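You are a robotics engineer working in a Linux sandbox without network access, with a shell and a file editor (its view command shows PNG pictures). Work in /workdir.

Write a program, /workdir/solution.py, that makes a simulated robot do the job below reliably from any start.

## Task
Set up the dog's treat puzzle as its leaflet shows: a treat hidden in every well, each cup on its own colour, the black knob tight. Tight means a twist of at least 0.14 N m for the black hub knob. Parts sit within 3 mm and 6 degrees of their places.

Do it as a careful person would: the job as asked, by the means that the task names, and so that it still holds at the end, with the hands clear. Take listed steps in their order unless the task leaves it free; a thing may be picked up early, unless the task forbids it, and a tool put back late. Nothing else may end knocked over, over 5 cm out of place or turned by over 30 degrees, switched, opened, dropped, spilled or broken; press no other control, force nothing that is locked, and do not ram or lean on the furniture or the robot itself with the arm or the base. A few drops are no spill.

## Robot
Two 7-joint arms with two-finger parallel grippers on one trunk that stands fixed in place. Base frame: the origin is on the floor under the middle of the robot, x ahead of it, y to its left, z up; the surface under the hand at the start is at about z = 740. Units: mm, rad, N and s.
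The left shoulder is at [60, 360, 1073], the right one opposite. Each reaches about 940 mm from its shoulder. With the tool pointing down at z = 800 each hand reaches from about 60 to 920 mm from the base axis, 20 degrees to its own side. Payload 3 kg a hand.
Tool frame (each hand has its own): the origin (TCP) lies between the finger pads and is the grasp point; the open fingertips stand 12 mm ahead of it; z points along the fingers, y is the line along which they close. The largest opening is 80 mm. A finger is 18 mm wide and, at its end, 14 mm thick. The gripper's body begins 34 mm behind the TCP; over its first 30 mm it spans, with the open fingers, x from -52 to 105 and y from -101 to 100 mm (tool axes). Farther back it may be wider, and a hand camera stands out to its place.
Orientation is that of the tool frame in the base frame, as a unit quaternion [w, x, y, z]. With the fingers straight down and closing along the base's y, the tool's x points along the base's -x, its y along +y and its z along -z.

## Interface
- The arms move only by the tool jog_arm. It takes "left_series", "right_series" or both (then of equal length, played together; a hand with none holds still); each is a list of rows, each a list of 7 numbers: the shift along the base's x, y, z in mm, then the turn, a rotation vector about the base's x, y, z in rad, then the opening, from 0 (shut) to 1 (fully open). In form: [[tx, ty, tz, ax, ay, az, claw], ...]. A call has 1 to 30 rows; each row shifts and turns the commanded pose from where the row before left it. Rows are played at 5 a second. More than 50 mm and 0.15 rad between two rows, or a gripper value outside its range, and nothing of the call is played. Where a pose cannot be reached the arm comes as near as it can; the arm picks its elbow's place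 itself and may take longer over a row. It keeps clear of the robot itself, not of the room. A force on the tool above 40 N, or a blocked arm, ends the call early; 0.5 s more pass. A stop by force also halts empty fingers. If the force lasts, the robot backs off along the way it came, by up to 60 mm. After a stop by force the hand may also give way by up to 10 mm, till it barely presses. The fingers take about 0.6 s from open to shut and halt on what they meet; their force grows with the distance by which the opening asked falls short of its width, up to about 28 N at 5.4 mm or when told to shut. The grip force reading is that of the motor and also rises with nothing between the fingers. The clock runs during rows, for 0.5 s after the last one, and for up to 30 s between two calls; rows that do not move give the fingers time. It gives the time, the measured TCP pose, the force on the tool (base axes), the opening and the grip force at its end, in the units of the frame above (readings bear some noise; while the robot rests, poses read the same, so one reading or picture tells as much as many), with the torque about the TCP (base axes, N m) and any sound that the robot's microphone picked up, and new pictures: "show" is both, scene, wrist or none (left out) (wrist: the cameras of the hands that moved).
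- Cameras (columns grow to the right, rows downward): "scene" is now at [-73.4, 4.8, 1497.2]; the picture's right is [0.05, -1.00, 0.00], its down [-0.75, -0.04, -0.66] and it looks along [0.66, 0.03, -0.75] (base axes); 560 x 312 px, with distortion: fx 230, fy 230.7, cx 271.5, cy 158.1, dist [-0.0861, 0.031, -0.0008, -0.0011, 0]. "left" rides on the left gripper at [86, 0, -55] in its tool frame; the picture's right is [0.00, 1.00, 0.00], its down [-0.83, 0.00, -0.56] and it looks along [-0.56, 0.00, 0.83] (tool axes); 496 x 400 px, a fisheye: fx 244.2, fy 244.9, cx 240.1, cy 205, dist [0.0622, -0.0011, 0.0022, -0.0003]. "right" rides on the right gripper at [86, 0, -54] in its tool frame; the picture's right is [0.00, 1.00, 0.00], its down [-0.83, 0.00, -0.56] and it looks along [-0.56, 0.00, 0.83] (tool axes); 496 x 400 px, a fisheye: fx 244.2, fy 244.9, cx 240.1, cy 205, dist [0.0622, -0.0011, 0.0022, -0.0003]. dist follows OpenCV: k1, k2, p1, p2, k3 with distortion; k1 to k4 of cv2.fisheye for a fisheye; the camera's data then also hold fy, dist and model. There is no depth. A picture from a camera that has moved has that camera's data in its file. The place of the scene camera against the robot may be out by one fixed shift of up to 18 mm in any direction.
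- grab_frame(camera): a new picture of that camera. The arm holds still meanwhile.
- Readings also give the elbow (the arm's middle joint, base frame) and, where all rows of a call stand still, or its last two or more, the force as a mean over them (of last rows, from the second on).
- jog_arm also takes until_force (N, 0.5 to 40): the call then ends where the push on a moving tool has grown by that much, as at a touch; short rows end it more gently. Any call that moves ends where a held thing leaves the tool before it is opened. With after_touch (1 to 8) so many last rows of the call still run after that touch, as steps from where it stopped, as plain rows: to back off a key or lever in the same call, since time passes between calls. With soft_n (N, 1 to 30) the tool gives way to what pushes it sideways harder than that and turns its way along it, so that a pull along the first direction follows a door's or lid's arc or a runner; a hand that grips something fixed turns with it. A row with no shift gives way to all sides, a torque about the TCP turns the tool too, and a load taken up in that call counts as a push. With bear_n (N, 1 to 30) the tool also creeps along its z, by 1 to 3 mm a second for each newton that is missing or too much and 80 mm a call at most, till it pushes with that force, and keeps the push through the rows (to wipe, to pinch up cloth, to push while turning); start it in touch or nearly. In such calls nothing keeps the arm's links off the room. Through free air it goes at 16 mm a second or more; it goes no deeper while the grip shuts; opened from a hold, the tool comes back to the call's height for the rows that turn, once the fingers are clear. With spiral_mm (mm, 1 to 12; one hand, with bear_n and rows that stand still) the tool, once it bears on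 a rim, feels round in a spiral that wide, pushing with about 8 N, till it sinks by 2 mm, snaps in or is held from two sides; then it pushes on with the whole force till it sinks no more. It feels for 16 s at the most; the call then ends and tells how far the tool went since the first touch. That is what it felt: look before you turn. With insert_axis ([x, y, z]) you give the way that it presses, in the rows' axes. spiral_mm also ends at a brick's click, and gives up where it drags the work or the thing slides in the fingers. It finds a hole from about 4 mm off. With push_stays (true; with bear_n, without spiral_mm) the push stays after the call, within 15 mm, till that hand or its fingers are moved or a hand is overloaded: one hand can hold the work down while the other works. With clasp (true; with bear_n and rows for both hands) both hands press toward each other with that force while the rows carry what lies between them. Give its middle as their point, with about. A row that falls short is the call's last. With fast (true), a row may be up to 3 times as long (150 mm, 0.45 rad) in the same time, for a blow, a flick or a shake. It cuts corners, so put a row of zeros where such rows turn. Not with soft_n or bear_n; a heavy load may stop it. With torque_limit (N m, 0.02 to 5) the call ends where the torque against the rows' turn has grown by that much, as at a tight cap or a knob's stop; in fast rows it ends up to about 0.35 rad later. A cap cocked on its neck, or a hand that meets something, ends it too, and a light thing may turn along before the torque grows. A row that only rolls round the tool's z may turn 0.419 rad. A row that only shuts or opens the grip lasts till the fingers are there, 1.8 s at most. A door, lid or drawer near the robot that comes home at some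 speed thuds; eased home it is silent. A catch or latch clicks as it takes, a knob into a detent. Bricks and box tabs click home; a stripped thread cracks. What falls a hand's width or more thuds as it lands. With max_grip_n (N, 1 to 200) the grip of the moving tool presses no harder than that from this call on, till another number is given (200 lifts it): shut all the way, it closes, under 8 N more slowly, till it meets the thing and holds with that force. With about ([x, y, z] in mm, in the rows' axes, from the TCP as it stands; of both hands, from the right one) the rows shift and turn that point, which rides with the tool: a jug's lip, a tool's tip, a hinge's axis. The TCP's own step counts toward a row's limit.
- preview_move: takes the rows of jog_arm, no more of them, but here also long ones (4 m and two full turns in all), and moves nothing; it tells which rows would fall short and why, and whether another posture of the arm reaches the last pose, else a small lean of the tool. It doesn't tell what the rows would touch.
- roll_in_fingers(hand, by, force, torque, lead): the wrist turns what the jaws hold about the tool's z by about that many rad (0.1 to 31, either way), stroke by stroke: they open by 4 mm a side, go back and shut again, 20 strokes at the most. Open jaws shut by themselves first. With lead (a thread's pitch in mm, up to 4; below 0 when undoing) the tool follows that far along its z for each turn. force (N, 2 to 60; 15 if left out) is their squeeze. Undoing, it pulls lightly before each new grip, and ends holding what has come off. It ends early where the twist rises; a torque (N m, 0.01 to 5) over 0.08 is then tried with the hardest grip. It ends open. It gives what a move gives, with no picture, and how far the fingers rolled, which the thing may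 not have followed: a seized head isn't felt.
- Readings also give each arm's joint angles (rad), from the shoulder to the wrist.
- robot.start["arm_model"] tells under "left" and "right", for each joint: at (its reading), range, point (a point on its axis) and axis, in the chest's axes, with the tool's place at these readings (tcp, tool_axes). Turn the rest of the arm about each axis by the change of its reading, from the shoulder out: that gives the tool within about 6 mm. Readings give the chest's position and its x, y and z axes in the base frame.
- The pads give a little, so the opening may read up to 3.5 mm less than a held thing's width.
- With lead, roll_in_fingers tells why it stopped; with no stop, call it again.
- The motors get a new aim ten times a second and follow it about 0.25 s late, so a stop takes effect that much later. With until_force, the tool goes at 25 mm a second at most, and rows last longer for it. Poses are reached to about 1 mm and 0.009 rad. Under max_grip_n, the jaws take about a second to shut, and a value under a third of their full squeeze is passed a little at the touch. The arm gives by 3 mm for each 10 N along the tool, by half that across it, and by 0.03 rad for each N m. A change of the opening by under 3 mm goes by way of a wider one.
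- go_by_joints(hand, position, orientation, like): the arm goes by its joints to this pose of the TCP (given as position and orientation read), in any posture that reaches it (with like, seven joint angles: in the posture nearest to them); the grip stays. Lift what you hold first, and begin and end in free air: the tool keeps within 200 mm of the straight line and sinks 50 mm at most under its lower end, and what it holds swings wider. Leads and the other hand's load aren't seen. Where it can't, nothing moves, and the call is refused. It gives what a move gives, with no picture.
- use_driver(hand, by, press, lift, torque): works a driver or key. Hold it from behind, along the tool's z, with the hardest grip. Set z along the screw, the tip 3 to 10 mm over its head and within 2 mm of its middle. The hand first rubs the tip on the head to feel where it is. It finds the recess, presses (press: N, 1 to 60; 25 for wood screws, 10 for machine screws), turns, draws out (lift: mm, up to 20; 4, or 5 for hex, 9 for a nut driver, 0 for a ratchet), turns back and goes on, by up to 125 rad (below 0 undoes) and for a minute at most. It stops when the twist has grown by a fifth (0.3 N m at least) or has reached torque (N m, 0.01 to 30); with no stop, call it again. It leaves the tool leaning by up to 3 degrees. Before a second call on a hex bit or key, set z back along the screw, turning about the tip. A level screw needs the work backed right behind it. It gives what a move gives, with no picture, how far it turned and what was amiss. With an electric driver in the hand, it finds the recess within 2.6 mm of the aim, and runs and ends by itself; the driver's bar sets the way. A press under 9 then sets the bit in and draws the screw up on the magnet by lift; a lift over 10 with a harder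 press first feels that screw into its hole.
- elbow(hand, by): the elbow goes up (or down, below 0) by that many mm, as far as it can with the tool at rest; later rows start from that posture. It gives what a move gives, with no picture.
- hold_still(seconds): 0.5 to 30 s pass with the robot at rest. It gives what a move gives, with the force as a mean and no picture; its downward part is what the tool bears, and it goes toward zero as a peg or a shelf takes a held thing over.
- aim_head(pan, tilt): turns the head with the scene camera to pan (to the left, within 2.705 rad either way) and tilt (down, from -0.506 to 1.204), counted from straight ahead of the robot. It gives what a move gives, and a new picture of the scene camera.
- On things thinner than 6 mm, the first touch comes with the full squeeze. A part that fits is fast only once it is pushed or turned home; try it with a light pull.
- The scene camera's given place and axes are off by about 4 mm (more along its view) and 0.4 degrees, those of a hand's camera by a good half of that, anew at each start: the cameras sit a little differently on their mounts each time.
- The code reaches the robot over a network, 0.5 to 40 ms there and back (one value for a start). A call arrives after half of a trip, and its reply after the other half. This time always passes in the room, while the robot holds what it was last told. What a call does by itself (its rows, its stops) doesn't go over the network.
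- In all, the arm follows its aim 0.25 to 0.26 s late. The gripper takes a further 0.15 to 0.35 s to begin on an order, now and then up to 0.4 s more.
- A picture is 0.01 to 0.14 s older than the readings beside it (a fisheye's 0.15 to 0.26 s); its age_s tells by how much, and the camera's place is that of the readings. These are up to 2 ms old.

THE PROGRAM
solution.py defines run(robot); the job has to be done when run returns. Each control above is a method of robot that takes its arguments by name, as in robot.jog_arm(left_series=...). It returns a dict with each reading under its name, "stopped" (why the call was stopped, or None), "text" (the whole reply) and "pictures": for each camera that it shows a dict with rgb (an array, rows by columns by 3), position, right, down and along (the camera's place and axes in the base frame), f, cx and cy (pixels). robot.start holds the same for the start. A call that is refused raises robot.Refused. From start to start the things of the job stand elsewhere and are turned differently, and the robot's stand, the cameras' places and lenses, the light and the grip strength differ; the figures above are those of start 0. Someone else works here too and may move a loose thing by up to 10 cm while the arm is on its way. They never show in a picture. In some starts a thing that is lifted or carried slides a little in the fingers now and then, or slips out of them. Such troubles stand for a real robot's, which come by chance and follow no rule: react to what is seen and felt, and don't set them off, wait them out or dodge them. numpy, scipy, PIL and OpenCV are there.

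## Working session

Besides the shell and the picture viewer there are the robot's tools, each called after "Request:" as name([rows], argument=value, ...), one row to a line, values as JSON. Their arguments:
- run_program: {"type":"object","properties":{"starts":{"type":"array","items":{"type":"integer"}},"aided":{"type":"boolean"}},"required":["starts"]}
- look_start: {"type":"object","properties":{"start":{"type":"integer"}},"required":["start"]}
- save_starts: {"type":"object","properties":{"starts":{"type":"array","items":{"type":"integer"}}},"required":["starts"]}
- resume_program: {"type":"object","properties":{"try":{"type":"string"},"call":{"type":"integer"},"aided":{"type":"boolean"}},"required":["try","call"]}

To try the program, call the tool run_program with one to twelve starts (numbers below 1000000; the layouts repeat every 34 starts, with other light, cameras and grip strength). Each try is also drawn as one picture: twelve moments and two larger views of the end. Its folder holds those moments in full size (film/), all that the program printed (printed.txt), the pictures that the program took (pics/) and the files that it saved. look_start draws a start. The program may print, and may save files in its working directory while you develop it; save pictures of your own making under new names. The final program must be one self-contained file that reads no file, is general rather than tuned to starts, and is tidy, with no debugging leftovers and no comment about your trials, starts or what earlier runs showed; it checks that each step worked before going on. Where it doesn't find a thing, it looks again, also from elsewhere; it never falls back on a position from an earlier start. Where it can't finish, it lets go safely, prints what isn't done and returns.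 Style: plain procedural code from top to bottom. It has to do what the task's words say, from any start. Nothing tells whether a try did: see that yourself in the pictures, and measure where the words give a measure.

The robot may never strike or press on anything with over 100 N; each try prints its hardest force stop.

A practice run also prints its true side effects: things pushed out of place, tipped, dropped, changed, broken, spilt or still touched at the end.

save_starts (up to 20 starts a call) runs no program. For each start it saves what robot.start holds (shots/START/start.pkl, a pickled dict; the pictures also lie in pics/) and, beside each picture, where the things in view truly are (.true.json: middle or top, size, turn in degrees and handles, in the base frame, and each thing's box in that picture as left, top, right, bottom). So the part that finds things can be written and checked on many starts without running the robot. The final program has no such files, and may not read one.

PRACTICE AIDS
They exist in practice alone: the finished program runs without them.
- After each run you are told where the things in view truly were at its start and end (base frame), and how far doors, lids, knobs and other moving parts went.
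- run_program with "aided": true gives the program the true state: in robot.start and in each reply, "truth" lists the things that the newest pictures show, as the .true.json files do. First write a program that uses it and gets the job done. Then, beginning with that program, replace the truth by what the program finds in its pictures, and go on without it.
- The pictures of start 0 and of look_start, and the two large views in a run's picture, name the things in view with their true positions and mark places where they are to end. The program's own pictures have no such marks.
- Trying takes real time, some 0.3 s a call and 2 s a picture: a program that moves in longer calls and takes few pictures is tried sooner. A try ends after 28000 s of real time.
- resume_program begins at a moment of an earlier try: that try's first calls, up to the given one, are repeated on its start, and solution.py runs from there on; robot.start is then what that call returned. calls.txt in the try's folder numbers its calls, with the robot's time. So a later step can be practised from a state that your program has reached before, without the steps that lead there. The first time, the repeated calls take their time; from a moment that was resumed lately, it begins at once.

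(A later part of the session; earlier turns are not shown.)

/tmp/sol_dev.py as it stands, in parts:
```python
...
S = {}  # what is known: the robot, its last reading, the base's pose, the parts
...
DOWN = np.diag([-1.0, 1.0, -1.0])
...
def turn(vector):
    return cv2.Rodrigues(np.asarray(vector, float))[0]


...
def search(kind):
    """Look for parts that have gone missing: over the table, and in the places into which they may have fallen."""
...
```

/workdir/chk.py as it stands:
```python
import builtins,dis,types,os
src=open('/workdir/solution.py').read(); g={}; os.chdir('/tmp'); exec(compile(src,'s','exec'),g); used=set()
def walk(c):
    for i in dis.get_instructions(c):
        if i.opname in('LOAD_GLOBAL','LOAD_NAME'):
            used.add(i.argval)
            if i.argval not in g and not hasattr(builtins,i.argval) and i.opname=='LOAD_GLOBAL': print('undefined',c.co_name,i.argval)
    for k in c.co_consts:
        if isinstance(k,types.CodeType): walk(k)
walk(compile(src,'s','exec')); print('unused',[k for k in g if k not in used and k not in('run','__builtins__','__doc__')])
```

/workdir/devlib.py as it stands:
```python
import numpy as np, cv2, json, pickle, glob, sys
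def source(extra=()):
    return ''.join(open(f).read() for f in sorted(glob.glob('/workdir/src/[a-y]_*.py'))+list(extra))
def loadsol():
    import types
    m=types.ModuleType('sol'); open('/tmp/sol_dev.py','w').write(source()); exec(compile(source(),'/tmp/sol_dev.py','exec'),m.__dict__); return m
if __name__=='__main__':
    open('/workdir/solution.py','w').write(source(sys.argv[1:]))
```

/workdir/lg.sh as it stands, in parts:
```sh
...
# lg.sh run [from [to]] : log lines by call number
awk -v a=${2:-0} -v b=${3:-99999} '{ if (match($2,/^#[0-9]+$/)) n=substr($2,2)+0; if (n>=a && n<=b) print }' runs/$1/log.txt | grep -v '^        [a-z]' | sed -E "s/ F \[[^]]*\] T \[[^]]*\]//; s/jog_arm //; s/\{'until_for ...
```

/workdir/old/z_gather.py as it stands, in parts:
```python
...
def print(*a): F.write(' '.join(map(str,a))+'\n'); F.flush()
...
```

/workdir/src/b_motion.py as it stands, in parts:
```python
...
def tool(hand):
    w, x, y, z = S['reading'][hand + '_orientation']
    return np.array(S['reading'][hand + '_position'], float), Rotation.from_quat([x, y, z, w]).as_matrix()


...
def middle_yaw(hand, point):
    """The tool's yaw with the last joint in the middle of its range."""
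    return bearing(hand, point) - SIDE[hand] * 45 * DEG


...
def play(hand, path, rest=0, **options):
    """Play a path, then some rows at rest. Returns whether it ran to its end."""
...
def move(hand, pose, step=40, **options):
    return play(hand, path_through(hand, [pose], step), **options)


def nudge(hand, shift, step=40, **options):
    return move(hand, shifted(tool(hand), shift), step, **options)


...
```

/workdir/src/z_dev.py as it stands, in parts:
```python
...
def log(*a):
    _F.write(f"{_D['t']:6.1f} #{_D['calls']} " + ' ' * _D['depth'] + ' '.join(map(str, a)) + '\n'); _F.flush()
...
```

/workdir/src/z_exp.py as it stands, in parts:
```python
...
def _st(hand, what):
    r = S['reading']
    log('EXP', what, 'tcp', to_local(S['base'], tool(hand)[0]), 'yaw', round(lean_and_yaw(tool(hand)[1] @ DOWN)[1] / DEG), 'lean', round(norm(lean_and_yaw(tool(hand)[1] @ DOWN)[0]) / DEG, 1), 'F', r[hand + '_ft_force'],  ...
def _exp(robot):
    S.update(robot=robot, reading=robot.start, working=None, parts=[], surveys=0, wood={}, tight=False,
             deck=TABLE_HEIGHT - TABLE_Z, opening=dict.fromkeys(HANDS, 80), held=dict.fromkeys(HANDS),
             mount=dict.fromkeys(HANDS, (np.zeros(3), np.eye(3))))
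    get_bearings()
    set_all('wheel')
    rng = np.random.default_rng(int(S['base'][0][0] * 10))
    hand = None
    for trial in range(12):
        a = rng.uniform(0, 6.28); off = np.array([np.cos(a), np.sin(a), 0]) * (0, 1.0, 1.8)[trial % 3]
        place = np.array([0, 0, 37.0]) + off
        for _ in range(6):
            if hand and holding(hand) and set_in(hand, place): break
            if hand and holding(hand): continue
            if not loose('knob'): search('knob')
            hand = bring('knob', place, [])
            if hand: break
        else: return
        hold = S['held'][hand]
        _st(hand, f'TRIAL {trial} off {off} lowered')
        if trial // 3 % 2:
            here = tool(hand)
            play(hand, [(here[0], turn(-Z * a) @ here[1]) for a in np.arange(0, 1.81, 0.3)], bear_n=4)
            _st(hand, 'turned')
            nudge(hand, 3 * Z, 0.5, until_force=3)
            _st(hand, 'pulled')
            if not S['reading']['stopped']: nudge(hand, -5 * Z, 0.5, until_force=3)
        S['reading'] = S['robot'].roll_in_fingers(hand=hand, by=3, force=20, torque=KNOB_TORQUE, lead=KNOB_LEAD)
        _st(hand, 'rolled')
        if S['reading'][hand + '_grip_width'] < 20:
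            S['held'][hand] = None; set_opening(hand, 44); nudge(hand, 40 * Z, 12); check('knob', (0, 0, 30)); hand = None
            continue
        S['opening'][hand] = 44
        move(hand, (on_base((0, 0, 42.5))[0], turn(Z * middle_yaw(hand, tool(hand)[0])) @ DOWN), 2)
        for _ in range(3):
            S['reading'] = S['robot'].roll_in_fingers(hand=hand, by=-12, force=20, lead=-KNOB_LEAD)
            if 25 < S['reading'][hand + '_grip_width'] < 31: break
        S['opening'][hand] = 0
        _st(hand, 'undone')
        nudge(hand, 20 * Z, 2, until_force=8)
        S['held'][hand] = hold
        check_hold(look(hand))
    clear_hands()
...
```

```bash
cd /workdir && for r in 206 148; do echo == $r; grep -E "EXP|roll_in|FAILED|bear_n" runs/025_start$r/log.txt | grep -v "'by': -12.*None fingers" | sed -E "s/^ *[0-9.]+ //; s/ +/ /g; s/> roll_in_fingers \{.*\} \[[^]]*\] F \[[^]]*\] T \[[^]]*\]/ROLL/; s/EXP //; s/jog_arm //" | cut -c1-190 | grep -v "ROLL w 4[0-9.]* | None fingers rolled: 3.002 / strokes: 3"; done
```

```text
== 206
#163 TRIAL 0 off [ 0. -0. 0.] lowered tcp [ 0.5 -0.8 44.6] yaw 75 lean 0.4 F [0.2, 0.5, 0.5] T [0.0, 0.02, -0.01] w 28.9 knob [ 1. -0.1 37.1] t0 y-112.0
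#165 rolled tcp [ 0.7 0.2 43.8] yaw 23 lean 0.2 F [0.4, 0.1, -0.1] T [0.0, 0.02, 0.0] w 45.1 knob [ 1. -0.1 37.1] t0 y75.0
#167 ROLL w 29.2 | STOP fingers rolled: -5.934 / strokes: 3 / stopped: it has come off its thread and is still held
#168 undone tcp [ 1. -0.1 48.5] yaw -122 lean 0.3 F [-0.1, -0.1, 0.1] T [0.02, -0.01, -0.01] w 29.2 knob [ 1. -0.1 42.1] t0 y55.0
#179 TRIAL 1 off [-0.1 1. 0. ] lowered tcp [ 0.5 0.7 43.6] yaw 75 lean 0.2 F [0.8, -0.3, -1.9] T [0.0, -0.1, 0.01] w 28.9 knob [ 0.7 -0.2 37.1] t0 y-108.0
#181 rolled tcp [-0.1 0. 42.6] yaw 23 lean 0.4 F [-0.2, -0.3, 0.3] T [-0.01, 0.01, 0.02] w 45.8 knob [-0.3 -0.2 37.1] t0 y80.0
#183 ROLL w 29.3 | STOP fingers rolled: -2.793 / strokes: 2 / stopped: it has come off its thread and is still held
#184 undone tcp [-0.2 0.5 48. ] yaw -123 lean 0.1 F [-0.3, 0.5, -0.5] T [-0.01, -0.01, 0.02] w 29.3 knob [-0.3 -0.2 42.1] t0 y-121.0
#197 TRIAL 2 off [1.6 0.7 0. ] lowered tcp [ 2. -0.1 45.7] yaw 75 lean 0.3 F [0.5, 0.0, 1.6] T [0.01, 0.02, -0.02] w 29.1 knob [ 1.7 0.3 40.1] t0 y77.0
#199 rolled tcp [ 1.3 0.4 45.1] yaw 23 lean 0.7 F [0.3, -0.4, -0.1] T [0.03, 0.02, 0.0] w 45.8 knob [ 0.7 0.3 37.1] t0 y-95.0
#201 ROLL w 29.1 | STOP fingers rolled: -5.934 / strokes: 3 / stopped: it has come off its thread and is still held
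#202 undone tcp [ 0.5 -0.1 47.8] yaw -122 lean 0.1 F [0.8, -0.7, 0.1] T [0.0, 0.01, 0.02] w 29.1 knob [ 0.7 0.3 42.1] t1 y-115.0
#212 TRIAL 3 off [0. 0. 0.] lowered tcp [ 0.3 -1.4 46.4] yaw 75 lean 0.6 F [1.4, 0.3, 0.7] T [-0.03, 0.0, 0.03] w 28.8 knob [ 0.9 -1.4 40.1] t1 y82.0
#213 > {'bear_n': 4} [-2.8 -1.3 45.9] F [-1.6, 5.0, 3.7] T [0.07, 0.02, 0.03] w 28.8 | None 
#214 turned tcp [ 0.2 -0.3 45.9] yaw -28 lean 0.5 F [-1.6, 5.0, 3.7] T [0.07, 0.02, 0.03] w 28.8 knob [-0.1 -0.4 39.1] t1 y-21.0
#216 pulled tcp [ 0.4 -0.8 46.4] yaw -28 lean 0.4 F [0.0, 1.8, 1.1] T [0.05, 0.02, -0.02] w 28.8 knob [ 0.9 -0.4 40.1] t1 y-21.0
#218 rolled tcp [ 1.2 0.3 45.5] yaw 40 lean 0.5 F [-0.4, 0.2, -0.9] T [-0.02, 0.0, -0.04] w 44.9 knob [ 0.9 0.6 37.1] t0 y167.0
#220 ROLL w 29.4 | STOP fingers rolled: -2.793 / strokes: 2 / stopped: it has come off its thread and is still held
#221 undone tcp [ 1.4 2.6 48.3] yaw -122 lean 0.3 F [-0.9, -0.3, 0.6] T [-0.05, -0.01, 0.06] w 29.4 knob [ 0.9 1.6 43.1] t0 y-33.0
#229 TRIAL 4 off [-0.3 -0.9 0. ] lowered tcp [ 0.3 -1.9 45.9] yaw 75 lean 0.4 F [-0.5, 0.5, 0.5] T [0.0, 0.0, 0.02] w 28.9 knob [ 0.6 -1.2 40.1] t0 y164.0
#230 > {'bear_n': 4} [-4.4 -1.2 45.4] F [0.6, 4.6, 3.4] T [0.1, -0.03, 0.04] w 28.9 | None 
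#231 turned tcp [-0.7 -0. 45.4] yaw -28 lean 0.2 F [0.6, 4.6, 3.4] T [0.1, -0.03, 0.04] w 28.9 knob [ 0.6 -0.2 40.1] t0 y61.0
#233 pulled tcp [-0.4 -0.5 45.8] yaw -28 lean 0.1 F [-0.6, 1.9, 1.9] T [0.02, 0.03, 0.02] w 28.9 knob [ 0.6 -1.2 40.1] t0 y61.0
#234 ROLL w 0.0 | STOP fingers rolled: 0.873 / strokes: 1 / stopped: the grip shut on nothing
#235 rolled tcp [-0.8 -2.3 44.9] yaw 42 lean 0.4 F [-0.2, -0.6, 0.5] T [0.04, -0.04, 0.03] w 0.0 knob [-13.4 -18.2 20.1] t87 y-28.0
#359 > {'bear_n': 5, 'spiral_mm': 2.5, 'insert_axis': [0, 0, -1]} [-3. -0.5 43.3] F [-0.2, -0.3, 1.0] T [-0.01, 0.07, 0.0] w 28.7 | STOP the left tool went since the first touch: [0.6, -0.3,
#360 TRIAL 5 off [-1.3 1.2 0. ] lowered tcp [-0.4 0.4 43.3] yaw -75 lean 0.5 F [-0.2, -0.3, 1.0] T [-0.01, 0.07, 0.0] w 28.7 knob [-0.5 0.5 37.1] t0 y-109.0
#361 > {'bear_n': 4} [-3.7 -0.3 42.9] F [-3.5, 1.2, 3.2] T [-0.02, 0.01, 0.02] w 28.7 | None 
#362 turned tcp [-1.1 0.6 42.9] yaw -179 lean 0.6 F [-3.5, 1.2, 3.2] T [-0.02, 0.01, 0.02] w 28.7 knob [-0.5 0.5 37.1] t0 y147.0
#364 pulled tcp [-1.1 0.6 42.9] yaw -179 lean 0.6 F [-0.2, 0.2, -0.4] T [-0.03, 0.0, -0.02] w 28.7 knob [-0.5 0.5 37.1] t0 y148.0
#365 ROLL w 45.2 | None fingers rolled: 3.002 / strokes: 2
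#366 rolled tcp [-0.4 0.6 42. ] yaw 129 lean 0.8 F [0.0, -0.7, -0.9] T [0.02, -0.03, -0.01] w 45.2 knob [-0.5 0.5 36.1] t0 y-24.0
#368 ROLL w 29.3 | STOP fingers rolled: -9.076 / strokes: 4 / stopped: it has come off its thread and is still held
#369 undone tcp [ 0.3 0. 48.7] yaw 89 lean 0.1 F [0.0, 0.4, 0.3] T [0.03, -0.01, -0.01] w 29.3 knob [ 0.5 0.5 43.1] t0 y136.0
#382 TRIAL 6 off [ 0. -0. 0.] lowered tcp [ 0.2 0.8 43.1] yaw -75 lean 1.4 F [-0.7, 0.7, 0.3] T [0.01, -0.01, 0.03] w 28.8 knob [-0.1 0.1 37.1] t0 y-28.0
#384 rolled tcp [-0.2 0.5 42.3] yaw -127 lean 1.4 F [0.7, 0.2, 0.3] T [0.0, 0.01, 0.0] w 45.3 knob [-0.1 0.1 37.1] t0 y161.0
#386 ROLL w 28.8 | STOP fingers rolled: -5.934 / strokes: 3 / stopped: it has come off its thread and is still held
#387 undone tcp [-1.3 -0.7 48.3] yaw 89 lean 0.2 F [0.2, 0.3, 0.2] T [0.04, 0.01, -0.02] w 28.8 knob [-1.1 -0.9 42.1] t0 y141.0
#396 TRIAL 7 off [0.2 1. 0. ] lowered tcp [ 0.3 2.1 46. ] yaw -75 lean 1.2 F [0.8, 0.2, -0.2] T [0.0, -0.04, -0.02] w 28.8 knob [ 0. 1.1 39.1] t1 y-23.0
#398 rolled tcp [-0.2 1.8 46.5] yaw -127 lean 0.9 F [0.0, 0.0, -0.6] T [-0.02, -0.02, 0.01] w 44.7 knob [ 0. 1.1 37.1] t0 y166.0
#400 ROLL w 28.8 | STOP fingers rolled: -2.793 / strokes: 2 / stopped: it has come off its thread and is still held
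#401 undone tcp [-1. 1.6 47.4] yaw 90 lean 0.4 F [0.1, 0.3, -1.5] T [0.03, 0.0, -0.03] w 28.8 knob [-1. 1.1 43.1] t0 y-33.0
#414 TRIAL 8 off [ 0.6 -1.7 0. ] lowered tcp [ 0.5 -0.3 44.2] yaw -75 lean 1.5 F [-0.3, 0.4, 0.4] T [0.09, 0.04, 0.02] w 28.2 knob [ 0.4 -0.4 40.1] t1 y165.0
#416 rolled tcp [ 0.5 1. 43.7] yaw -128 lean 1.3 F [0.2, -0.4, 0.4] T [0.01, -0.01, 0.01] w 44.5 knob [ 0.4 0.6 37.1] t0 y-8.0
#418 ROLL w 28.0 | STOP fingers rolled: -2.793 / strokes: 2 / stopped: it has come off its thread and is still held
#419 undone tcp [-0.3 0.3 47.5] yaw 90 lean 0.1 F [-0.4, -0.4, 0.3] T [0.01, 0.02, 0.0] w 28.0 knob [-0.6 0.6 42.1] t0 y152.0
#431 TRIAL 9 off [-0. 0. 0.] lowered tcp [-0.3 0.7 42.8] yaw -75 lean 1.7 F [0.2, -0.1, 0.6] T [0.01, -0.01, 0.01] w 27.7 knob [-0.1 1. 37.1] t0 y-11.0
#432 > {'bear_n': 4} [-4.3 0.2 42.4] F [-2.9, 0.5, 3.1] T [-0.04, 0.03, -0.02] w 27.7 | None 
#433 turned tcp [-0.3 0.6 42.4] yaw -178 lean 1.6 F [-2.9, 0.5, 3.1] T [-0.04, 0.03, -0.02] w 27.7 knob [-0.1 1. 37.1] t0 y-114.0
#435 pulled tcp [-0.3 0.6 42.4] yaw -178 lean 1.5 F [-0.1, -1.3, -1.0] T [-0.16, -0.04, -0.04] w 27.7 knob [-0.1 1. 37.1] t0 y-114.0
#436 ROLL w 43.9 | None fingers rolled: 3.002 / strokes: 2
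#437 rolled tcp [-0.3 0.9 41.6] yaw 130 lean 1.7 F [-0.6, -0.3, -0.5] T [0.01, 0.03, -0.01] w 43.9 knob [-0.1 1. 36.1] t0 y74.0
#439 ROLL w 28.3 | STOP fingers rolled: -5.934 / strokes: 3 / stopped: it has come off its thread and is still held
#440 undone tcp [-0.2 1.2 49.1] yaw 89 lean 0.2 F [0.1, 0.3, -0.4] T [-0.01, 0.01, -0.02] w 28.3 knob [-0.1 1. 43.1] t1 y57.0
#453 TRIAL 10 off [ 0.7 -0.8 0. ] lowered tcp [-0.1 0.7 42.8] yaw -75 lean 2.6 F [-1.3, -0.3, 1.2] T [0.04, -0.11, -0.02] w 28.1 knob [-0.5 0.8 37.1] t0 y-106.0
#454 > {'bear_n': 4} [-4.6 0.5 42.4] F [-1.4, -0.7, 3.8] T [0.02, 0.01, -0.06] w 28.0 | None 
#455 turned tcp [-0. 0.7 42.4] yaw -179 lean 2.4 F [-1.4, -0.7, 3.8] T [0.02, 0.01, -0.06] w 28.0 knob [-0.5 0.8 37.1] t0 y151.0
#457 pulled tcp [-0. 0.7 42.3] yaw -179 lean 2.4 F [0.2, -1.2, 0.0] T [0.01, 0.01, -0.05] w 28.0 knob [-0.5 0.8 37.1] t0 y151.0
#458 ROLL w 43.6 | None fingers rolled: 3.002 / strokes: 2
#459 rolled tcp [ 0.4 1.1 41.8] yaw 129 lean 2.8 F [-0.2, -0.2, 0.9] T [0.03, 0.01, 0.0] w 43.6 knob [-0.5 0.8 36.1] t0 y-20.0
#461 ROLL w 29.3 | STOP fingers rolled: -5.934 / strokes: 3 / stopped: it has come off its thread and is still held
#462 undone tcp [ 0.4 -0.7 48.9] yaw 89 lean 0.6 F [-0.4, 0.9, 0.1] T [0.0, 0.01, 0.0] w 29.3 knob [ 0.5 -0.2 42.1] t1 y-40.0
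#481 > {'bear_n': 5, 'spiral_mm': 2.5, 'insert_axis': [0, 0, -1]} [-4.9 1.7 43.6] F [-0.8, -0.8, 1.4] T [-0.02, 0.02, -0.04] w 28.9 | STOP the left tool went since the first touch: [-1.2, -0
#482 TRIAL 11 off [1.5 0.9 0. ] lowered tcp [-0.2 1.7 43.6] yaw -75 lean 2.6 F [-0.8, -0.8, 1.4] T [-0.02, 0.02, -0.04] w 28.9 knob [-0.4 0.6 37.1] t0 y155.0
#483 > {'bear_n': 4} [-4. 1. 43.4] F [4.1, -2.1, 1.8] T [0.05, 0.04, -0.01] w 28.9 | None 
#484 turned tcp [ 0.7 1. 43.4] yaw -178 lean 2.3 F [4.1, -2.1, 1.8] T [0.05, 0.04, -0.01] w 28.9 knob [-0.4 0.6 37.1] t0 y52.0
#486 pulled tcp [ 0.7 1. 43.4] yaw -179 lean 2.3 F [0.3, -0.5, 0.6] T [-0.01, 0.0, -0.02] w 28.9 knob [-0.4 0.6 37.1] t0 y52.0
#487 ROLL w 45.5 | None fingers rolled: 3.002 / strokes: 2
#488 rolled tcp [-0.2 1.3 42.9] yaw 130 lean 2.1 F [-0.7, -0.1, -0.5] T [0.0, -0.01, -0.03] w 45.5 knob [-0.4 0.6 36.1] t0 y-118.0
#490 ROLL w 29.4 | STOP fingers rolled: -5.934 / strokes: 3 / stopped: it has come off its thread and is still held
#491 undone tcp [-0.1 1.6 49. ] yaw 89 lean 0.3 F [0.5, 0.2, 0.8] T [-0.02, 0.05, -0.01] w 29.4 knob [-0.4 1.6 42.1] t1 y-138.0
== 148
#130 TRIAL 0 off [-0. -0. 0.] lowered tcp [-0.3 -0.4 43.7] yaw -75 lean 0.3 F [-0.3, -0.3, 0.6] T [-0.01, 0.0, -0.03] w 28.4 knob [-0.1 -0.4 37.2] t0 y-15.0
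#132 rolled tcp [-0.2 -0.3 42.9] yaw -127 lean 0.3 F [-0.1, -1.0, -0.1] T [0.02, -0.02, -0.03] w 43.6 knob [-0.1 -0.4 37.2] t0 y174.0
#134 ROLL w 27.6 | STOP fingers rolled: -5.934 / strokes: 3 / stopped: it has come off its thread and is still held
#135 undone tcp [ 0. 0.2 48.2] yaw 87 lean 0.4 F [1.0, -0.6, -0.1] T [0.01, 0.0, 0.0] w 27.6 knob [-0.1 0.6 43.2] t1 y154.0
#151 TRIAL 1 off [0.6 0.8 0. ] lowered tcp [ 0.2 0.4 43. ] yaw -75 lean 0.2 F [2.5, -2.8, -2.4] T [0.02, 0.01, 0.01] w 27.2 knob [ 0.1 0.7 37.2] t0 y-8.0
#153 rolled tcp [ 0.8 1.3 44.6] yaw -128 lean 0.3 F [0.4, -0.3, 0.6] T [0.01, 0.0, -0.03] w 43.1 knob [ 0.1 0.7 37.2] t0 y-180.0
#155 ROLL w 28.2 | STOP fingers rolled: -2.793 / strokes: 2 / stopped: it has come off its thread and is still held
#156 undone tcp [-0.1 0.2 47.5] yaw 86 lean 0.3 F [-0.1, -0.6, -1.1] T [-0.01, 0.0, 0.03] w 28.2 knob [ 0.1 -0.3 42.2] t0 y-20.0
#167 > {'bear_n': 5, 'spiral_mm': 2.5, 'insert_axis': [0, 0, -1]} [ 0.2 -0.2 42.9] F [1.3, -1.2, 1.5] T [0.01, 0.05, -0.01] w 27.8 | STOP the left tool went since the first touch: [-1.0, -2.
#168 TRIAL 2 off [1.6 0.8 0. ] lowered tcp [ 0.4 -0.8 42.9] yaw -75 lean 0.4 F [1.3, -1.2, 1.5] T [0.01, 0.05, -0.01] w 27.8 knob [-0.1 0.1 37.2] t0 y178.0
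#170 rolled tcp [-0.2 -0.1 41.9] yaw -127 lean 0.5 F [0.4, 0.3, -0.2] T [0.01, -0.01, 0.0] w 43.6 knob [-0.1 0.1 37.2] t0 y5.0
#172 ROLL w 28.5 | STOP fingers rolled: -5.934 / strokes: 3 / stopped: it has come off its thread and is still held
#173 undone tcp [-0.5 -0.1 49.5] yaw 86 lean 0.1 F [0.3, -0.9, -0.3] T [-0.02, -0.02, 0.02] w 28.5 knob [-0.1 0.1 43.2] t0 y-17.0
#183 TRIAL 3 off [-0. 0. 0.] lowered tcp [-0.6 0.6 43.8] yaw -76 lean 0.3 F [1.1, -0.6, 0.7] T [-0.02, 0.0, 0.01] w 28.4 knob [-0.8 0.2 37.2] t0 y-179.0
#184 > {'bear_n': 4} [-0.6 0.7 43.4] F [2.5, -2.0, 1.7] T [-0.01, -0.01, 0.02] w 28.4 | None 
#185 turned tcp [-0.1 0.2 43.4] yaw -179 lean 0.2 F [2.5, -2.0, 1.7] T [-0.01, -0.01, 0.02] w 28.4 knob [-0.8 0.2 37.2] t0 y77.0
#187 pulled tcp [-0.1 0.2 43.4] yaw -179 lean 0.3 F [0.0, -0.7, -0.5] T [-0.06, 0.0, -0.01] w 28.4 knob [-0.8 0.2 37.2] t0 y77.0
#188 ROLL w 44.4 | None fingers rolled: 3.002 / strokes: 2
#189 rolled tcp [-0.7 0.2 42.7] yaw 129 lean 0.4 F [0.4, -0.3, 0.0] T [0.02, -0.02, -0.03] w 44.4 knob [-0.8 0.2 36.2] t0 y-95.0
#191 ROLL w 27.5 | STOP fingers rolled: -5.934 / strokes: 3 / stopped: it has come off its thread and is still held
#192 undone tcp [-0.8 0.4 48.3] yaw 86 lean 0.4 F [0.0, 0.3, -0.2] T [0.02, -0.01, -0.03] w 27.5 knob [-0.8 0.2 42.2] t0 y-116.0
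#200 TRIAL 4 off [ 1. -0.1 0. ] lowered tcp [ 0.1 1. 45.5] yaw -76 lean 1.5 F [-0.8, -2.0, -0.8] T [-0.03, 0.01, -0.03] w 27.6 knob [ 0.7 0.5 39.2] t1 y82.0
#201 > {'bear_n': 4} [-0.5 1.3 42.9] F [-0.9, -2.7, 4.1] T [-0.01, 0.04, 0.0] w 27.6 | None 
#202 turned tcp [ 0.5 0.1 42.9] yaw -179 lean 1.2 F [-0.9, -2.7, 4.1] T [-0.01, 0.04, 0.0] w 27.6 knob [-0.3 0.5 37.2] t0 y-21.0
#204 pulled tcp [ 0.5 0.1 42.9] yaw -179 lean 1.2 F [0.7, -3.6, 0.4] T [0.01, 0.01, 0.0] w 27.6 knob [-0.3 0.5 37.2] t0 y-21.0
#205 ROLL w 43.2 | None fingers rolled: 3.002 / strokes: 2
#206 rolled tcp [ 0.8 -0.6 42.9] yaw 129 lean 1.5 F [0.0, 0.2, 0.5] T [0.0, 0.0, 0.0] w 43.2 knob [-0.3 0.5 36.2] t0 y166.0
#208 ROLL w 28.3 | STOP fingers rolled: -5.934 / strokes: 3 / stopped: it has come off its thread and is still held
#209 undone tcp [ 0.3 0.8 48.3] yaw 86 lean 0.3 F [-0.4, 0.0, 0.3] T [-0.01, -0.02, -0.01] w 28.3 knob [ 0.7 0.5 41.2] t0 y147.0
#224 TRIAL 5 off [ 0.9 -1.6 0. ] lowered tcp [ 0.7 -1. 46.5] yaw -75 lean 2.4 F [-0.5, 0.5, 0.5] T [-0.03, -0.02, 0.0] w 28.2 knob [ 0.3 -1.3 40.2] t3 y-14.0
#225 > {'bear_n': 4} [-0.6 1.4 43.6] F [-4.7, 2.5, 4.0] T [-0.06, -0.02, 0.06] w 27.9 | None 
#226 turned tcp [ 0. -0.6 43.6] yaw -179 lean 2.1 F [-4.7, 2.5, 4.0] T [-0.06, -0.02, 0.06] w 27.9 knob [ 0.3 -0.3 37.2] t0 y-116.0
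#228 pulled tcp [ 0. -0.6 43.6] yaw -179 lean 2.1 F [-5.2, 2.5, 2.2] T [-0.1, -0.01, -0.04] w 27.9 knob [ 0.3 -0.3 37.2] t0 y-116.0
#229 ROLL w 43.6 | None fingers rolled: 3.002 / strokes: 2
#230 rolled tcp [ 0.1 -0.6 43.2] yaw 129 lean 2.6 F [0.2, 0.7, -0.9] T [0.04, 0.01, 0.0] w 43.6 knob [ 0.3 -0.3 36.2] t0 y72.0
#232 ROLL w 28.7 | STOP fingers rolled: -5.934 / strokes: 3 / stopped: it has come off its thread and is still held
#233 undone tcp [-0.1 -0. 49.2] yaw 86 lean 0.3 F [-0.5, 0.7, 0.0] T [0.0, -0.02, -0.01] w 28.7 knob [ 0.3 -0.3 43.2] t0 y53.0
#243 TRIAL 6 off [0. 0. 0.] lowered tcp [-0.7 1. 43.7] yaw -75 lean 2.3 F [1.1, -0.5, 0.0] T [0.01, -0.09, -0.03] w 28.3 knob [-0.6 -0.1 37.2] t0 y-105.0
#245 rolled tcp [-0.4 0.4 43.3] yaw -127 lean 2.7 F [-0.4, -0.6, 0.0] T [-0.02, 0.0, 0.02] w 44.1 knob [-0.6 -0.1 37.2] t0 y86.0
#247 ROLL w 27.6 | STOP fingers rolled: -5.934 / strokes: 3 / stopped: it has come off its thread and is still held
#248 undone tcp [-0.6 0.6 48.1] yaw 86 lean 0.2 F [-1.1, -1.4, -0.3] T [-0.01, 0.02, 0.03] w 27.6 knob [-0.6 -0.1 42.2] t0 y64.0
#257 TRIAL 7 off [-0.5 -0.9 0. ] lowered tcp [-0.5 0.6 43.7] yaw -75 lean 2.8 F [-0.2, -0.9, -0.8] T [0.0, 0.04, 0.04] w 27.3 knob [-0.3 0.4 37.2] t0 y-98.0
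#259 rolled tcp [-0.8 1. 43. ] yaw -128 lean 3.0 F [-0.4, 0.9, 0.1] T [-0.03, -0.02, -0.03] w 43.1 knob [-0.3 0.4 37.2] t0 y89.0
#261 ROLL w 28.0 | STOP fingers rolled: -5.934 / strokes: 3 / stopped: it has come off its thread and is still held
#262 undone tcp [-0.2 0.7 47.8] yaw 86 lean 0.3 F [0.5, -0.4, 0.8] T [-0.02, 0.03, 0.01] w 28.0 knob [-0.3 1.4 42.2] t0 y67.0
#275 > {'bear_n': 5, 'spiral_mm': 2.5, 'insert_axis': [0, 0, -1]} [-2.8 4.6 42.6] F [-1.0, -0.3, 1.1] T [-0.02, -0.02, -0.01] w 27.5 | STOP the left tool went since the first touch: [1.0, -2
#276 TRIAL 8 off [-1.4 1.1 0. ] lowered tcp [-1.2 1.1 42.6] yaw -76 lean 2.9 F [-1.0, -0.3, 1.1] T [-0.02, -0.02, -0.01] w 27.5 knob [-0.7 0.2 37.2] t0 y-98.0
#278 rolled tcp [-1.2 0.4 42.4] yaw -128 lean 3.2 F [-0.3, -0.4, -0.1] T [0.0, 0.0, 0.0] w 42.9 knob [-0.7 0.2 37.2] t0 y89.0
#280 ROLL w 27.8 | STOP fingers rolled: -5.934 / strokes: 3 / stopped: it has come off its thread and is still held
#281 undone tcp [-0.5 1.6 48.1] yaw 86 lean 0.8 F [0.2, -0.6, -0.1] T [-0.02, 0.0, -0.02] w 27.8 knob [-0.7 1.2 43.2] t1 y68.0
#289 TRIAL 9 off [0. 0. 0.] lowered tcp [-0.2 1. 45.2] yaw -76 lean 2.4 F [0.7, -1.2, 2.4] T [-0.03, -0.07, 0.02] w 28.0 knob [-0. 1.5 40.2] t2 y-94.0
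#290 > {'bear_n': 4} [-2.7 4.6 42.7] F [0.7, -3.0, 2.0] T [-0.02, 0.0, 0.02] w 27.6 | None 
#291 turned tcp [-0.4 0.4 42.7] yaw -178 lean 2.1 F [0.7, -3.0, 2.0] T [-0.02, 0.0, 0.02] w 27.6 knob [-1. 0.5 37.2] t0 y160.0
#293 pulled tcp [-0.4 0.4 42.7] yaw -179 lean 2.1 F [0.9, -2.5, 1.2] T [-0.03, -0.04, 0.01] w 27.6 knob [-1. 0.5 37.2] t0 y160.0
#294 ROLL w 43.3 | None fingers rolled: 3.002 / strokes: 2
#295 rolled tcp [-0.7 0.5 42.3] yaw 129 lean 2.0 F [0.3, 1.2, -0.3] T [0.02, -0.02, 0.05] w 43.3 knob [-1. 0.5 36.2] t0 y-14.0
#297 ROLL w 27.9 | STOP fingers rolled: -5.934 / strokes: 3 / stopped: it has come off its thread and is still held
#298 undone tcp [-0.7 0.5 47.7] yaw 86 lean 0.1 F [-0.3, -0.7, -0.4] T [0.02, 0.0, 0.01] w 27.9 knob [-1. 1.5 42.2] t1 y-32.0
#306 TRIAL 10 off [0.7 0.7 0. ] lowered tcp [ 0.2 1.7 45. ] yaw -76 lean 2.8 F [-1.0, -0.8, 1.1] T [0.0, 0.02, 0.01] w 28.1 knob [ 0.5 1.7 39.2] t3 y166.0
#307 > {'bear_n': 4} [-1.9 5.5 42.6] F [2.8, -4.8, 2.2] T [0.12, 0.07, 0.03] w 28.0 | None 
#308 turned tcp [ 0.9 0.5 42.6] yaw -179 lean 2.5 F [2.8, -4.8, 2.2] T [0.12, 0.07, 0.03] w 28.0 knob [-0.5 0.7 37.2] t0 y63.0
#310 pulled tcp [ 0.9 0.5 42.6] yaw -179 lean 2.6 F [-0.2, -0.7, 1.3] T [0.03, 0.04, -0.03] w 28.0 knob [-0.5 0.7 37.2] t0 y63.0
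#311 ROLL w 43.6 | None fingers rolled: 3.002 / strokes: 2
#312 rolled tcp [-0. 0.8 42.4] yaw 129 lean 2.4 F [-0.5, -0.2, -0.3] T [0.0, 0.0, 0.0] w 43.6 knob [-0.5 0.7 36.2] t0 y-109.0
#314 ROLL w 28.7 | STOP fingers rolled: -5.934 / strokes: 3 / stopped: it has come off its thread and is still held
#315 undone tcp [-0.1 0.9 47.9] yaw 86 lean 0.6 F [0.0, 0.4, -0.4] T [0.0, -0.03, -0.01] w 28.7 knob [-0.5 0.7 42.2] t0 y-127.0
#328 TRIAL 11 off [ 1.2 -1.3 0. ] lowered tcp [ 1. 0.1 43.1] yaw -76 lean 2.8 F [0.0, -1.1, -1.2] T [0.02, -0.03, -0.05] w 28.7 knob [ 1.2 -0.4 37.2] t0 y71.0
#329 > {'bear_n': 4} [-1.9 6. 42.5] F [-0.4, -2.1, 2.9] T [0.09, 0.06, 0.03] w 28.7 | None 
#330 turned tcp [ 1.6 -0.1 42.5] yaw -179 lean 2.9 F [-0.4, -2.1, 2.9] T [0.09, 0.06, 0.03] w 28.7 knob [ 1.2 -0.4 37.2] t0 y-31.0
#332 pulled tcp [ 1.5 -0.1 42.5] yaw -179 lean 2.9 F [0.1, -0.6, 0.0] T [-0.01, 0.0, 0.0] w 28.7 knob [ 1.2 -0.4 37.2] t0 y-31.0
#333 ROLL w 44.5 | None fingers rolled: 3.002 / strokes: 2
#334 rolled tcp [ 1.4 0.6 42.6] yaw 129 lean 2.8 F [-0.4, 0.3, 0.0] T [-0.02, -0.01, 0.0] w 44.5 knob [ 0.2 -0.4 36.2] t0 y157.0
#336 ROLL w 29.4 | STOP fingers rolled: -5.934 / strokes: 3 / stopped: it has come off its thread and is still held
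#337 undone tcp [ 0.3 -1. 47.2] yaw 87 lean 0.3 F [0.1, 0.4, 0.8] T [0.01, 0.01, -0.04] w 29.4 knob [ 0.2 -0.4 42.2] t0 y138.0
```

```bash
cd /workdir && python3 - <<'EOF'
s=open('src/z_exp.py').read()
a=s.index("        if trial // 3 % 2:"); b=s.index("        S['reading'] = S['robot'].roll_in_fingers(hand=hand, by=3,")
s=s[:a]+'''        def pull(name):
            nudge(hand, 0.3 * max(0, S['reading'][hand + '_ft_force'][2]) * Z)
            z = tool(hand)[0][2]
            free = nudge(hand, 4 * Z, 0.5, until_force=3)
            _st(hand, f'pull{name} free={free} rise {tool(hand)[0][2] - z:.1f}')
            if free: nudge(hand, -7 * Z, 1, until_force=3)
            return not free
        def spiral():
            play(hand, [tool(hand)], rest=3, bear_n=5, spiral_mm=2.5, insert_axis=[0, 0, -1]); _st(hand, 'spiral')
        def twist():
            here = tool(hand)
            play(hand, [(here[0], turn(-Z * a) @ here[1]) for a in np.arange(0, 0.91, 0.3)], bear_n=4); _st(hand, 'turned')
        if trial % 4 == 0: pull('0')
        if trial % 2: spiral()
        twist()
        if not pull('A'):
            spiral(); twist(); pull('B')
'''+s[b:]
s=s.replace("(0, 0, 42.5)","(0, 0, 44)").replace("(0, 1.0, 1.8)[trial % 3]","(0.7, 1.3, 1.8)[trial % 3]").replace("range(12)","range(10)")
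s=s.replace("        S['held'][hand] = hold\n","        S['held'][hand] = 'knob', (np.array([0, 0, 7.3]), hold[1][1])\n        move(hand, (tool(hand)[0], turn(Z * middle_yaw(hand, tool(hand)[0])) @ DOWN))\n")
open('src/z_exp.py','w').write(s)
EOF
python3 devlib.py src/z_dev.py src/z_exp.py && python3 chk.py
```

```text
unused ['_kind']
```

Request:
run_program(starts=[206,148,185], aided=true)

```text
start 206: the program ran to its end; ended at 984 s after 425 calls; force stops 0; side effects: none; picture: runs/026_start206/film.png
truly, at the start (base frame, mm): liver treat middle [562.0, -86.0, 757.0], turned 64.0 degrees; liver treat middle [542.0, 286.0, 757.0], turned -27.0 degrees; liver treat middle [575.0, -179.0, 757.0], turned -1.0 degrees; liver treat middle [572.0, -290.0, 757.0], turned -45.0 degrees; liver treat middle [433.0, 122.0, 748.0], turned 166.0 degrees; liver treat middle [559.0, 53.0, 757.0], turned 92.0 degrees; liver treat middle [449.0, 45.0, 748.0], turned 138.0 degrees; red hiding cup middle [539.0, -17.0, 766.0], turned 45.0 degrees; yellow hiding cup middle [770.0, -228.0, 766.0], turned -90.0 degrees; green hiding cup middle [770.0, -303.0, 766.0], turned -90.0 degrees; orange sliding cover middle [535.0, 228.0, 764.0], turned -179.0 degrees; white locking peg middle [828.0, -363.0, 762.0], turned -15.0 degrees; orange sliding cover middle [535.0, 368.0, 764.0], turned 27.0 degrees; white locking peg middle [496.0, -150.0, 762.0], turned -39.0 degrees; purple spinner wheel middle [760.0, 302.0, 759.0], turned -90.0 degrees; black hub knob middle [845.0, -207.0, 756.0], turned 174.0 degrees
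truly, at the end (base frame, mm): liver treat middle [562.0, -86.0, 757.0], turned 64.0 degrees; liver treat middle [542.0, 286.0, 757.0], turned -27.0 degrees; liver treat middle [575.0, -179.0, 757.0], turned -1.0 degrees; liver treat middle [572.0, -290.0, 757.0], turned -45.0 degrees; liver treat middle [433.0, 122.0, 748.0], turned 166.0 degrees; liver treat middle [559.0, 53.0, 757.0], turned 92.0 degrees; liver treat middle [449.0, 45.0, 748.0], turned 138.0 degrees; red hiding cup middle [539.0, -17.0, 766.0], turned 45.0 degrees; yellow hiding cup middle [770.0, -228.0, 766.0], turned -90.0 degrees; green hiding cup middle [770.0, -303.0, 766.0], turned -90.0 degrees; orange sliding cover middle [535.0, 228.0, 764.0], turned -179.0 degrees; white locking peg middle [828.0, -363.0, 762.0], turned -15.0 degrees; orange sliding cover middle [535.0, 368.0, 764.0], turned 27.0 degrees; white locking peg middle [496.0, -150.0, 762.0], turned -39.0 degrees; purple spinner wheel middle [694.0, 45.0, 786.0], turned -90.0 degrees; black hub knob middle [693.0, 44.0, 813.0], turned -81.0 degrees

start 148: the program ran to its end; ended at 902 s after 373 calls; force stops 0; side effects: none; picture: runs/026_start148/film.png
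truly, at the start (base frame, mm): liver treat middle [514.0, 55.0, 757.0], turned 174.0 degrees; liver treat middle [556.0, 55.0, 757.0], turned -61.0 degrees; liver treat middle [444.0, 76.0, 748.0], turned 140.0 degrees; liver treat middle [450.0, 146.0, 748.0], turned 168.0 degrees; liver treat middle [527.0, -220.0, 757.0], turned 90.0 degrees; liver treat middle [563.0, -303.0, 757.0], turned 120.0 degrees; liver treat middle [468.0, -163.0, 748.0], turned -14.0 degrees; red hiding cup middle [770.0, -203.0, 766.0], turned -90.0 degrees; yellow hiding cup middle [900.0, -305.0, 757.0], turned 63.0 degrees; green hiding cup middle [513.0, -286.0, 766.0], turned 1.0 degrees; orange sliding cover middle [428.0, -1.0, 755.0], turned -155.0 degrees; white locking peg middle [675.0, -213.0, 771.0], turned -90.0 degrees; orange sliding cover middle [503.0, 267.0, 762.0], turned -177.0 degrees; white locking peg middle [545.0, -73.0, 771.0], turned 61.0 degrees; purple spinner wheel middle [760.0, 252.0, 759.0], turned -90.0 degrees; black hub knob middle [408.0, -133.0, 749.0], turned -46.0 degrees
truly, at the end (base frame, mm): liver treat middle [514.0, 55.0, 757.0], turned 174.0 degrees; liver treat middle [556.0, 55.0, 757.0], turned -60.0 degrees; liver treat middle [444.0, 76.0, 748.0], turned 140.0 degrees; liver treat middle [450.0, 146.0, 748.0], turned 168.0 degrees; liver treat middle [527.0, -220.0, 757.0], turned 90.0 degrees; liver treat middle [563.0, -303.0, 757.0], turned 120.0 degrees; liver treat middle [468.0, -163.0, 748.0], turned -14.0 degrees; red hiding cup middle [770.0, -203.0, 766.0], turned -90.0 degrees; yellow hiding cup middle [900.0, -305.0, 757.0], turned 63.0 degrees; green hiding cup middle [513.0, -286.0, 766.0], turned 1.0 degrees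; orange sliding cover middle [428.0, -1.0, 755.0], turned -155.0 degrees; white locking peg middle [675.0, -213.0, 771.0], turned -90.0 degrees; orange sliding cover middle [499.0, 267.0, 761.0], turned -180.0 degrees; white locking peg middle [545.0, -73.0, 771.0], turned 61.0 degrees; purple spinner wheel middle [700.0, 8.0, 786.0], turned -91.0 degrees; black hub knob middle [699.0, 8.0, 813.0], turned 82.0 degrees

start 185: the program ran to its end; ended at 899 s after 363 calls; force stops 0; side effects: none; picture: runs/026_start185/film.png
truly, at the start (base frame, mm): liver treat middle [441.0, 121.0, 748.0], turned -99.0 degrees; liver treat middle [534.0, 333.0, 757.0], turned -137.0 degrees; liver treat middle [558.0, -114.0, 757.0], turned -65.0 degrees; liver treat middle [459.0, -28.0, 748.0], turned -121.0 degrees; liver treat middle [573.0, -217.0, 757.0], turned -82.0 degrees; liver treat middle [496.0, -176.0, 748.0], turned 24.0 degrees; liver treat middle [471.0, 54.0, 748.0], turned -124.0 degrees; red hiding cup middle [770.0, -103.0, 766.0], turned -90.0 degrees; yellow hiding cup middle [921.0, -208.0, 757.0], turned 95.0 degrees; green hiding cup middle [854.0, -164.0, 763.0], turned 167.0 degrees; orange sliding cover middle [395.0, 265.0, 755.0], turned -158.0 degrees; white locking peg middle [675.0, -113.0, 771.0], turned -90.0 degrees; orange sliding cover middle [635.0, 397.0, 764.0], turned -90.0 degrees; white locking peg middle [520.0, -222.0, 771.0], turned 45.0 degrees; purple spinner wheel middle [502.0, 213.0, 758.0], turned -156.0 degrees; black hub knob middle [500.0, -111.0, 754.0], turned 50.0 degrees
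truly, at the end (base frame, mm): liver treat middle [441.0, 121.0, 748.0], turned -99.0 degrees; liver treat middle [534.0, 333.0, 757.0], turned -137.0 degrees; liver treat middle [558.0, -114.0, 757.0], turned -65.0 degrees; liver treat middle [459.0, -28.0, 748.0], turned -121.0 degrees; liver treat middle [573.0, -217.0, 757.0], turned -82.0 degrees; liver treat middle [496.0, -176.0, 748.0], turned 24.0 degrees; liver treat middle [471.0, 54.0, 748.0], turned -124.0 degrees; red hiding cup middle [770.0, -103.0, 766.0], turned -90.0 degrees; yellow hiding cup middle [921.0, -208.0, 757.0], turned 95.0 degrees; green hiding cup middle [855.0, -164.0, 762.0], turned 166.0 degrees; orange sliding cover middle [395.0, 265.0, 755.0], turned -158.0 degrees; white locking peg middle [675.0, -113.0, 771.0], turned -90.0 degrees; orange sliding cover middle [635.0, 397.0, 764.0], turned -90.0 degrees; white locking peg middle [520.0, -222.0, 771.0], turned 45.0 degrees; purple spinner wheel middle [696.0, 107.0, 786.0], turned -90.0 degrees; black hub knob middle [696.0, 107.0, 813.0], turned 99.0 degrees
```

```bash
cd /workdir && python3 - <<'EOF'
import re
for r in (206,148,185):
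    print('==',r); line=''
    for l in open(f'runs/026_start{r}/log.txt'):
        if 'EXP' not in l: continue
        l=re.sub(' +',' ',l)
        what=l.split('EXP ')[1].split(' tcp')[0]
        tz=re.search(r'tcp \[([^]]*)\]',l).group(1).split()[2]
        kn=re.search(r'knob \[([^]]*)\] t(\d+)',l)
        F=eval(re.search(r' F (\[[^]]*\])',l).group(1))
        k=f"{float(kn.group(1).split()[2]):.0f}t{kn.group(2)}" if kn else '?'
        if what.startswith('TRIAL'):
            print(line); line=what.split()[1]+':'; what='low'
        if what=='undone': continue
        what=what.replace('free=True','FREE').replace('free=False','fast').replace(' rise ','')
        line+=f" {what} {tz}/{k}"+(f" f{(F[0]**2+F[1]**2)**.5:.0f}" if what in('turned',) else '')+' |'
    print(line)
EOF
```

```text
== 206

0: low 43.4/37t0 | pull0 fast0.1 43.5/37t0 | turned 43.5/37t0 f2 | pullA fast0.0 43.5/37t0 | rolled 43.1/36t0 |
1: low 45.9/37t0 | spiral 45.8/37t0 | turned 45.6/37t0 f5 | pullA fast0.0 45.6/37t0 | rolled 44.9/36t0 |
2: low 44.8/37t0 | turned 44.6/37t0 f3 | pullA fast0.0 44.6/37t0 | rolled 43.9/36t0 |
3: low 47.2/39t1 | spiral 44.9/37t0 | turned 44.7/37t0 f2 | pullA fast0.0 44.7/37t0 | rolled 44.5/36t0 |
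4: low 47.5/39t1 | pull0 FREE4.1 51.6/43t1 | turned 47.8/39t1 f2 | pullA FREE3.5 51.6/43t1 | spiral 45.5/37t0 | turned 45.3/37t0 f1 | pullB fast0.0 45.3/37t0 | rolled 45.1/36t0 |
5: low 46.6/40t2 | spiral 43.9/37t0 | turned 43.7/37t0 f3 | pullA fast0.0 43.7/37t0 | rolled 43.4/36t0 |
6: low 43.3/37t0 | turned 43.1/37t0 f2 | pullA fast0.0 43.1/37t0 | rolled 42.4/36t0 |
7: low 47.5/39t2 | spiral 45.5/37t0 | turned 45.3/37t0 f2 | pullA fast0.0 45.3/37t0 | rolled 44.6/36t0 |
8: low 46.1/37t0 | pull0 fast0.0 46.1/37t0 | turned 45.9/37t0 f3 | pullA fast0.0 45.9/37t0 | rolled 45.9/36t0 |
9: low 44.8/37t0 | spiral 44.7/37t0 | turned 44.6/37t0 f7 | pullA fast0.0 44.6/37t0 | rolled 43.9/36t0 |
== 148

0: low 44.1/37t0 | pull0 fast0.0 44.1/37t0 | turned 43.8/37t0 f3 | pullA fast0.0 43.8/37t0 | rolled 43.3/36t0 |
1: low 45./37t0 | spiral 44.9/37t0 | turned 44.7/37t0 f2 | pullA fast0.0 44.7/37t0 | rolled 43.8/36t0 |
2: low 44.7/37t0 | turned 44.5/37t0 f1 | pullA fast0.0 44.5/37t0 | rolled 44.4/36t0 |
3: low 44.2/37t0 | spiral 44.1/37t0 | turned 43.9/37t0 f2 | pullA fast0.0 43.9/37t0 | rolled 43.6/36t0 |
4: low 45.4/37t0 | pull0 fast0.0 45.4/37t0 | turned 45.2/37t0 f4 | pullA fast0.0 45.2/37t0 | rolled 44.8/36t0 |
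5: low 44.3/37t0 | spiral 44.2/37t0 | turned 44.1/37t0 f1 | pullA fast0.0 44.1/37t0 | rolled 43.3/36t0 |
6: low 46.1/37t0 | turned 45.9/37t0 f2 | pullA fast0.0 45.9/37t0 | rolled 44.9/36t0 |
7: low 45.3/37t0 | spiral 45.2/37t0 | turned 45.1/37t0 f2 | pullA fast0.0 45.1/37t0 | rolled 44.9/36t0 |
8: low 46./39t5 | pull0 FREE3.2 49.7/42t4 | turned 44.5/37t0 f1 | pullA fast0.0 44.5/37t0 | rolled 44.8/36t0 |
9: low 46.1/39t2 | spiral 43.7/37t0 | turned 43.9/37t0 f3 | pullA fast0.0 43.9/37t0 | rolled 43.6/36t0 |
== 185

0: low 44.8/37t0 | pull0 fast0.0 44.8/37t0 | turned 44.3/37t0 f2 | pullA fast-0.1 44.2/37t0 | rolled 43.6/36t0 |
1: low 45.1/37t0 | spiral 44.9/37t0 | turned 44.7/37t0 f5 | pullA fast0.0 44.7/37t0 | rolled 44.5/36t0 |
2: low 46.8/39t1 | turned 44.5/37t0 f4 | pullA fast0.0 44.5/37t0 | rolled 43.9/37t0 |
3: low 44.7/37t0 | spiral 44.5/37t0 | turned 44.4/37t0 f0 | pullA fast0.0 44.4/37t0 | rolled 44./36t0 |
4: low 43.7/37t0 | pull0 fast0.0 43.7/37t0 | turned 43.4/37t0 f2 | pullA fast0.0 43.3/37t0 | rolled 42.9/36t0 |
5: low 45.6/37t0 | spiral 45.1/37t0 | turned 44.9/37t0 f3 | pullA fast0.0 44.9/37t0 | rolled 44.9/36t0 |
6: low 44.5/37t0 | turned 44.3/37t0 f1 | pullA fast0.1 44.4/37t0 | rolled 43.9/36t0 |
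7: low 44.9/37t0 | spiral 44.6/37t0 | turned 44.5/37t0 f3 | pullA fast0.0 44.5/37t0 | rolled 44.1/36t0 |
8: low 47.3/40t0 | pull0 FREE3.9 50.9/43t0 | turned 44.9/37t0 f3 | pullA fast0.0 44.9/37t0 | rolled 44.5/37t0 |
9: low 44.1/37t0 | spiral 44.1/37t0 | turned 43.9/37t0 f3 | pullA fast0.0 43.9/37t0 | rolled 43.9/36t0 |
```

```bash
cd /workdir && cat rl.py vw.py ed.py; cat t30.py | head -50; python3 vw.py 024_start200 554 566 585 591
```

```text
from t5 import *
from PIL import Image
def load(run):
    L={}
    F=sorted((f for f in glob.glob(f'runs/{run}/pics/*.png') if '/000_' not in f and 'scene' not in f),key=lambda f:int(f.split('/')[-1].split('_')[0]))
    for p,f in zip(pickle.load(open(f'runs/{run}/log.pkl','rb')),F):
        p['file']=f; L[p['call']]=p
    return L
def pic(p):
    q=dict(p); q['rgb']=np.array(Image.open(p['file']).convert('RGB')); s.S.update(base=p['base'],bench=p['bench'],wood=dict(p['wood']),parts=[dict(x) for x in p['parts']],held={p['hand']:p['held']})
    return s.prepare(q)
def before(L,call,n): return [pic(L[c]) for c in sorted(c for c in L if c<=call)[-n:]]
def show(p,marks,pose,size=300,z=2):
    c=s.project(p,pose[0]); A=np.array([[z,0,size/2-c[0]*z],[0,z,size/2-c[1]*z]],float)
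    im=cv2.warpAffine(p['rgb'],A,(size,size),flags=cv2.INTER_CUBIC)
    for k,sh,sg in marks:
        _,px,nn=s.outline(p,pose,sh,p.get('hidden'))
        if not len(px): continue
        o,w=s.edges(p,k,px,nn*sg,2)
        for q,a,b in zip(px,o,w): cv2.circle(im,tuple(int(v) for v in (q*z+A[:,2]).round()),1,(0,255,0) if b>.6 and abs(a)<1.2 else (255,0,255) if b>.6 else (0,200,255),-1)
    return im
import sys; sys.path.insert(0,'/workdir')
from rl import *
L=load(sys.argv[1]); ims=[np.array(Image.open(L[int(c)]['file']).convert('RGB')) for c in sys.argv[2:]]
while len(ims)%3: ims.append(ims[0]*0)
Image.fromarray(np.vstack([np.hstack(ims[i:i+3]) for i in range(0,len(ims),3)])).save('/workdir/view/v.png')
def sub(f,a,b,n=1):
    f=f if '/' in f else __import__('glob').glob(f'/workdir/src/{f}_*.py')[0]
    s=open(f).read(); assert s.count(a)>=1,(f,a); assert n!=1 or s.count(a)==1,(f,a,s.count(a)); open(f,'w').write(s.replace(a,b))
def redef(f,name,new):
    import re,glob
    f=f if '/' in f else glob.glob(f'/workdir/src/{f}_*.py')[0]
    s=open(f).read(); i=s.index(f'def {name}('); m=re.search(r'\n\n\n(?=\S)',s[i:]); j=i+m.start()+1 if m else len(s)
    open(f,'w').write(s[:i]+new.strip('\n')+'\n'+s[j:] if new.strip() else s[:i]+s[j+2:])
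# collect pictures in which a part is held
from rl import *
import re
out=[]
for d in sorted(glob.glob('runs/01[4-9]_*')+glob.glob('runs/020_*')):
    run=d[5:]
    try: L=load(run); T=open(d+'/log.txt').read()
    except Exception as e: print(run,e); continue
    for m in re.finditer(r'#(\d+) +check_hold',T):
        c=int(m.group(1))
        if c in L and L[c]['held'] and L[c]['truth']:
            p=L[c]; k,hold=p['held']; pose=s.compose(p['tool'],hold)
            ts=[t for t in p['truth'] if k in t['name'] and 'centre' in t]
            if not ts: continue
            t=min(ts,key=lambda t:np.linalg.norm(np.array(t['centre'])-pose[0]))
            q={a:b for a,b in p.items() if a not in('truth',)}; q['true']=t; q['run']=run; q['parts']=[]
            out.append(q)
pickle.dump(out,open('data/holds.pkl','wb')); print(len(out))
import collections
E=collections.defaultdict(list)
for p in out:
    k,hold=p['held']; e=s.to_local(p['tool'],p['true']['centre'])-hold[0]; E[k].append(e)
    if np.linalg.norm(e)>3.5: print(p['run'],p['call'],k,e,p['true']['tilt'])
for k,e in E.items(): e=np.array(e); print(k,len(e),'median',np.median(e,0),'p90 abs',np.percentile(np.abs(e-np.median(e,0)),90,axis=0))
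```

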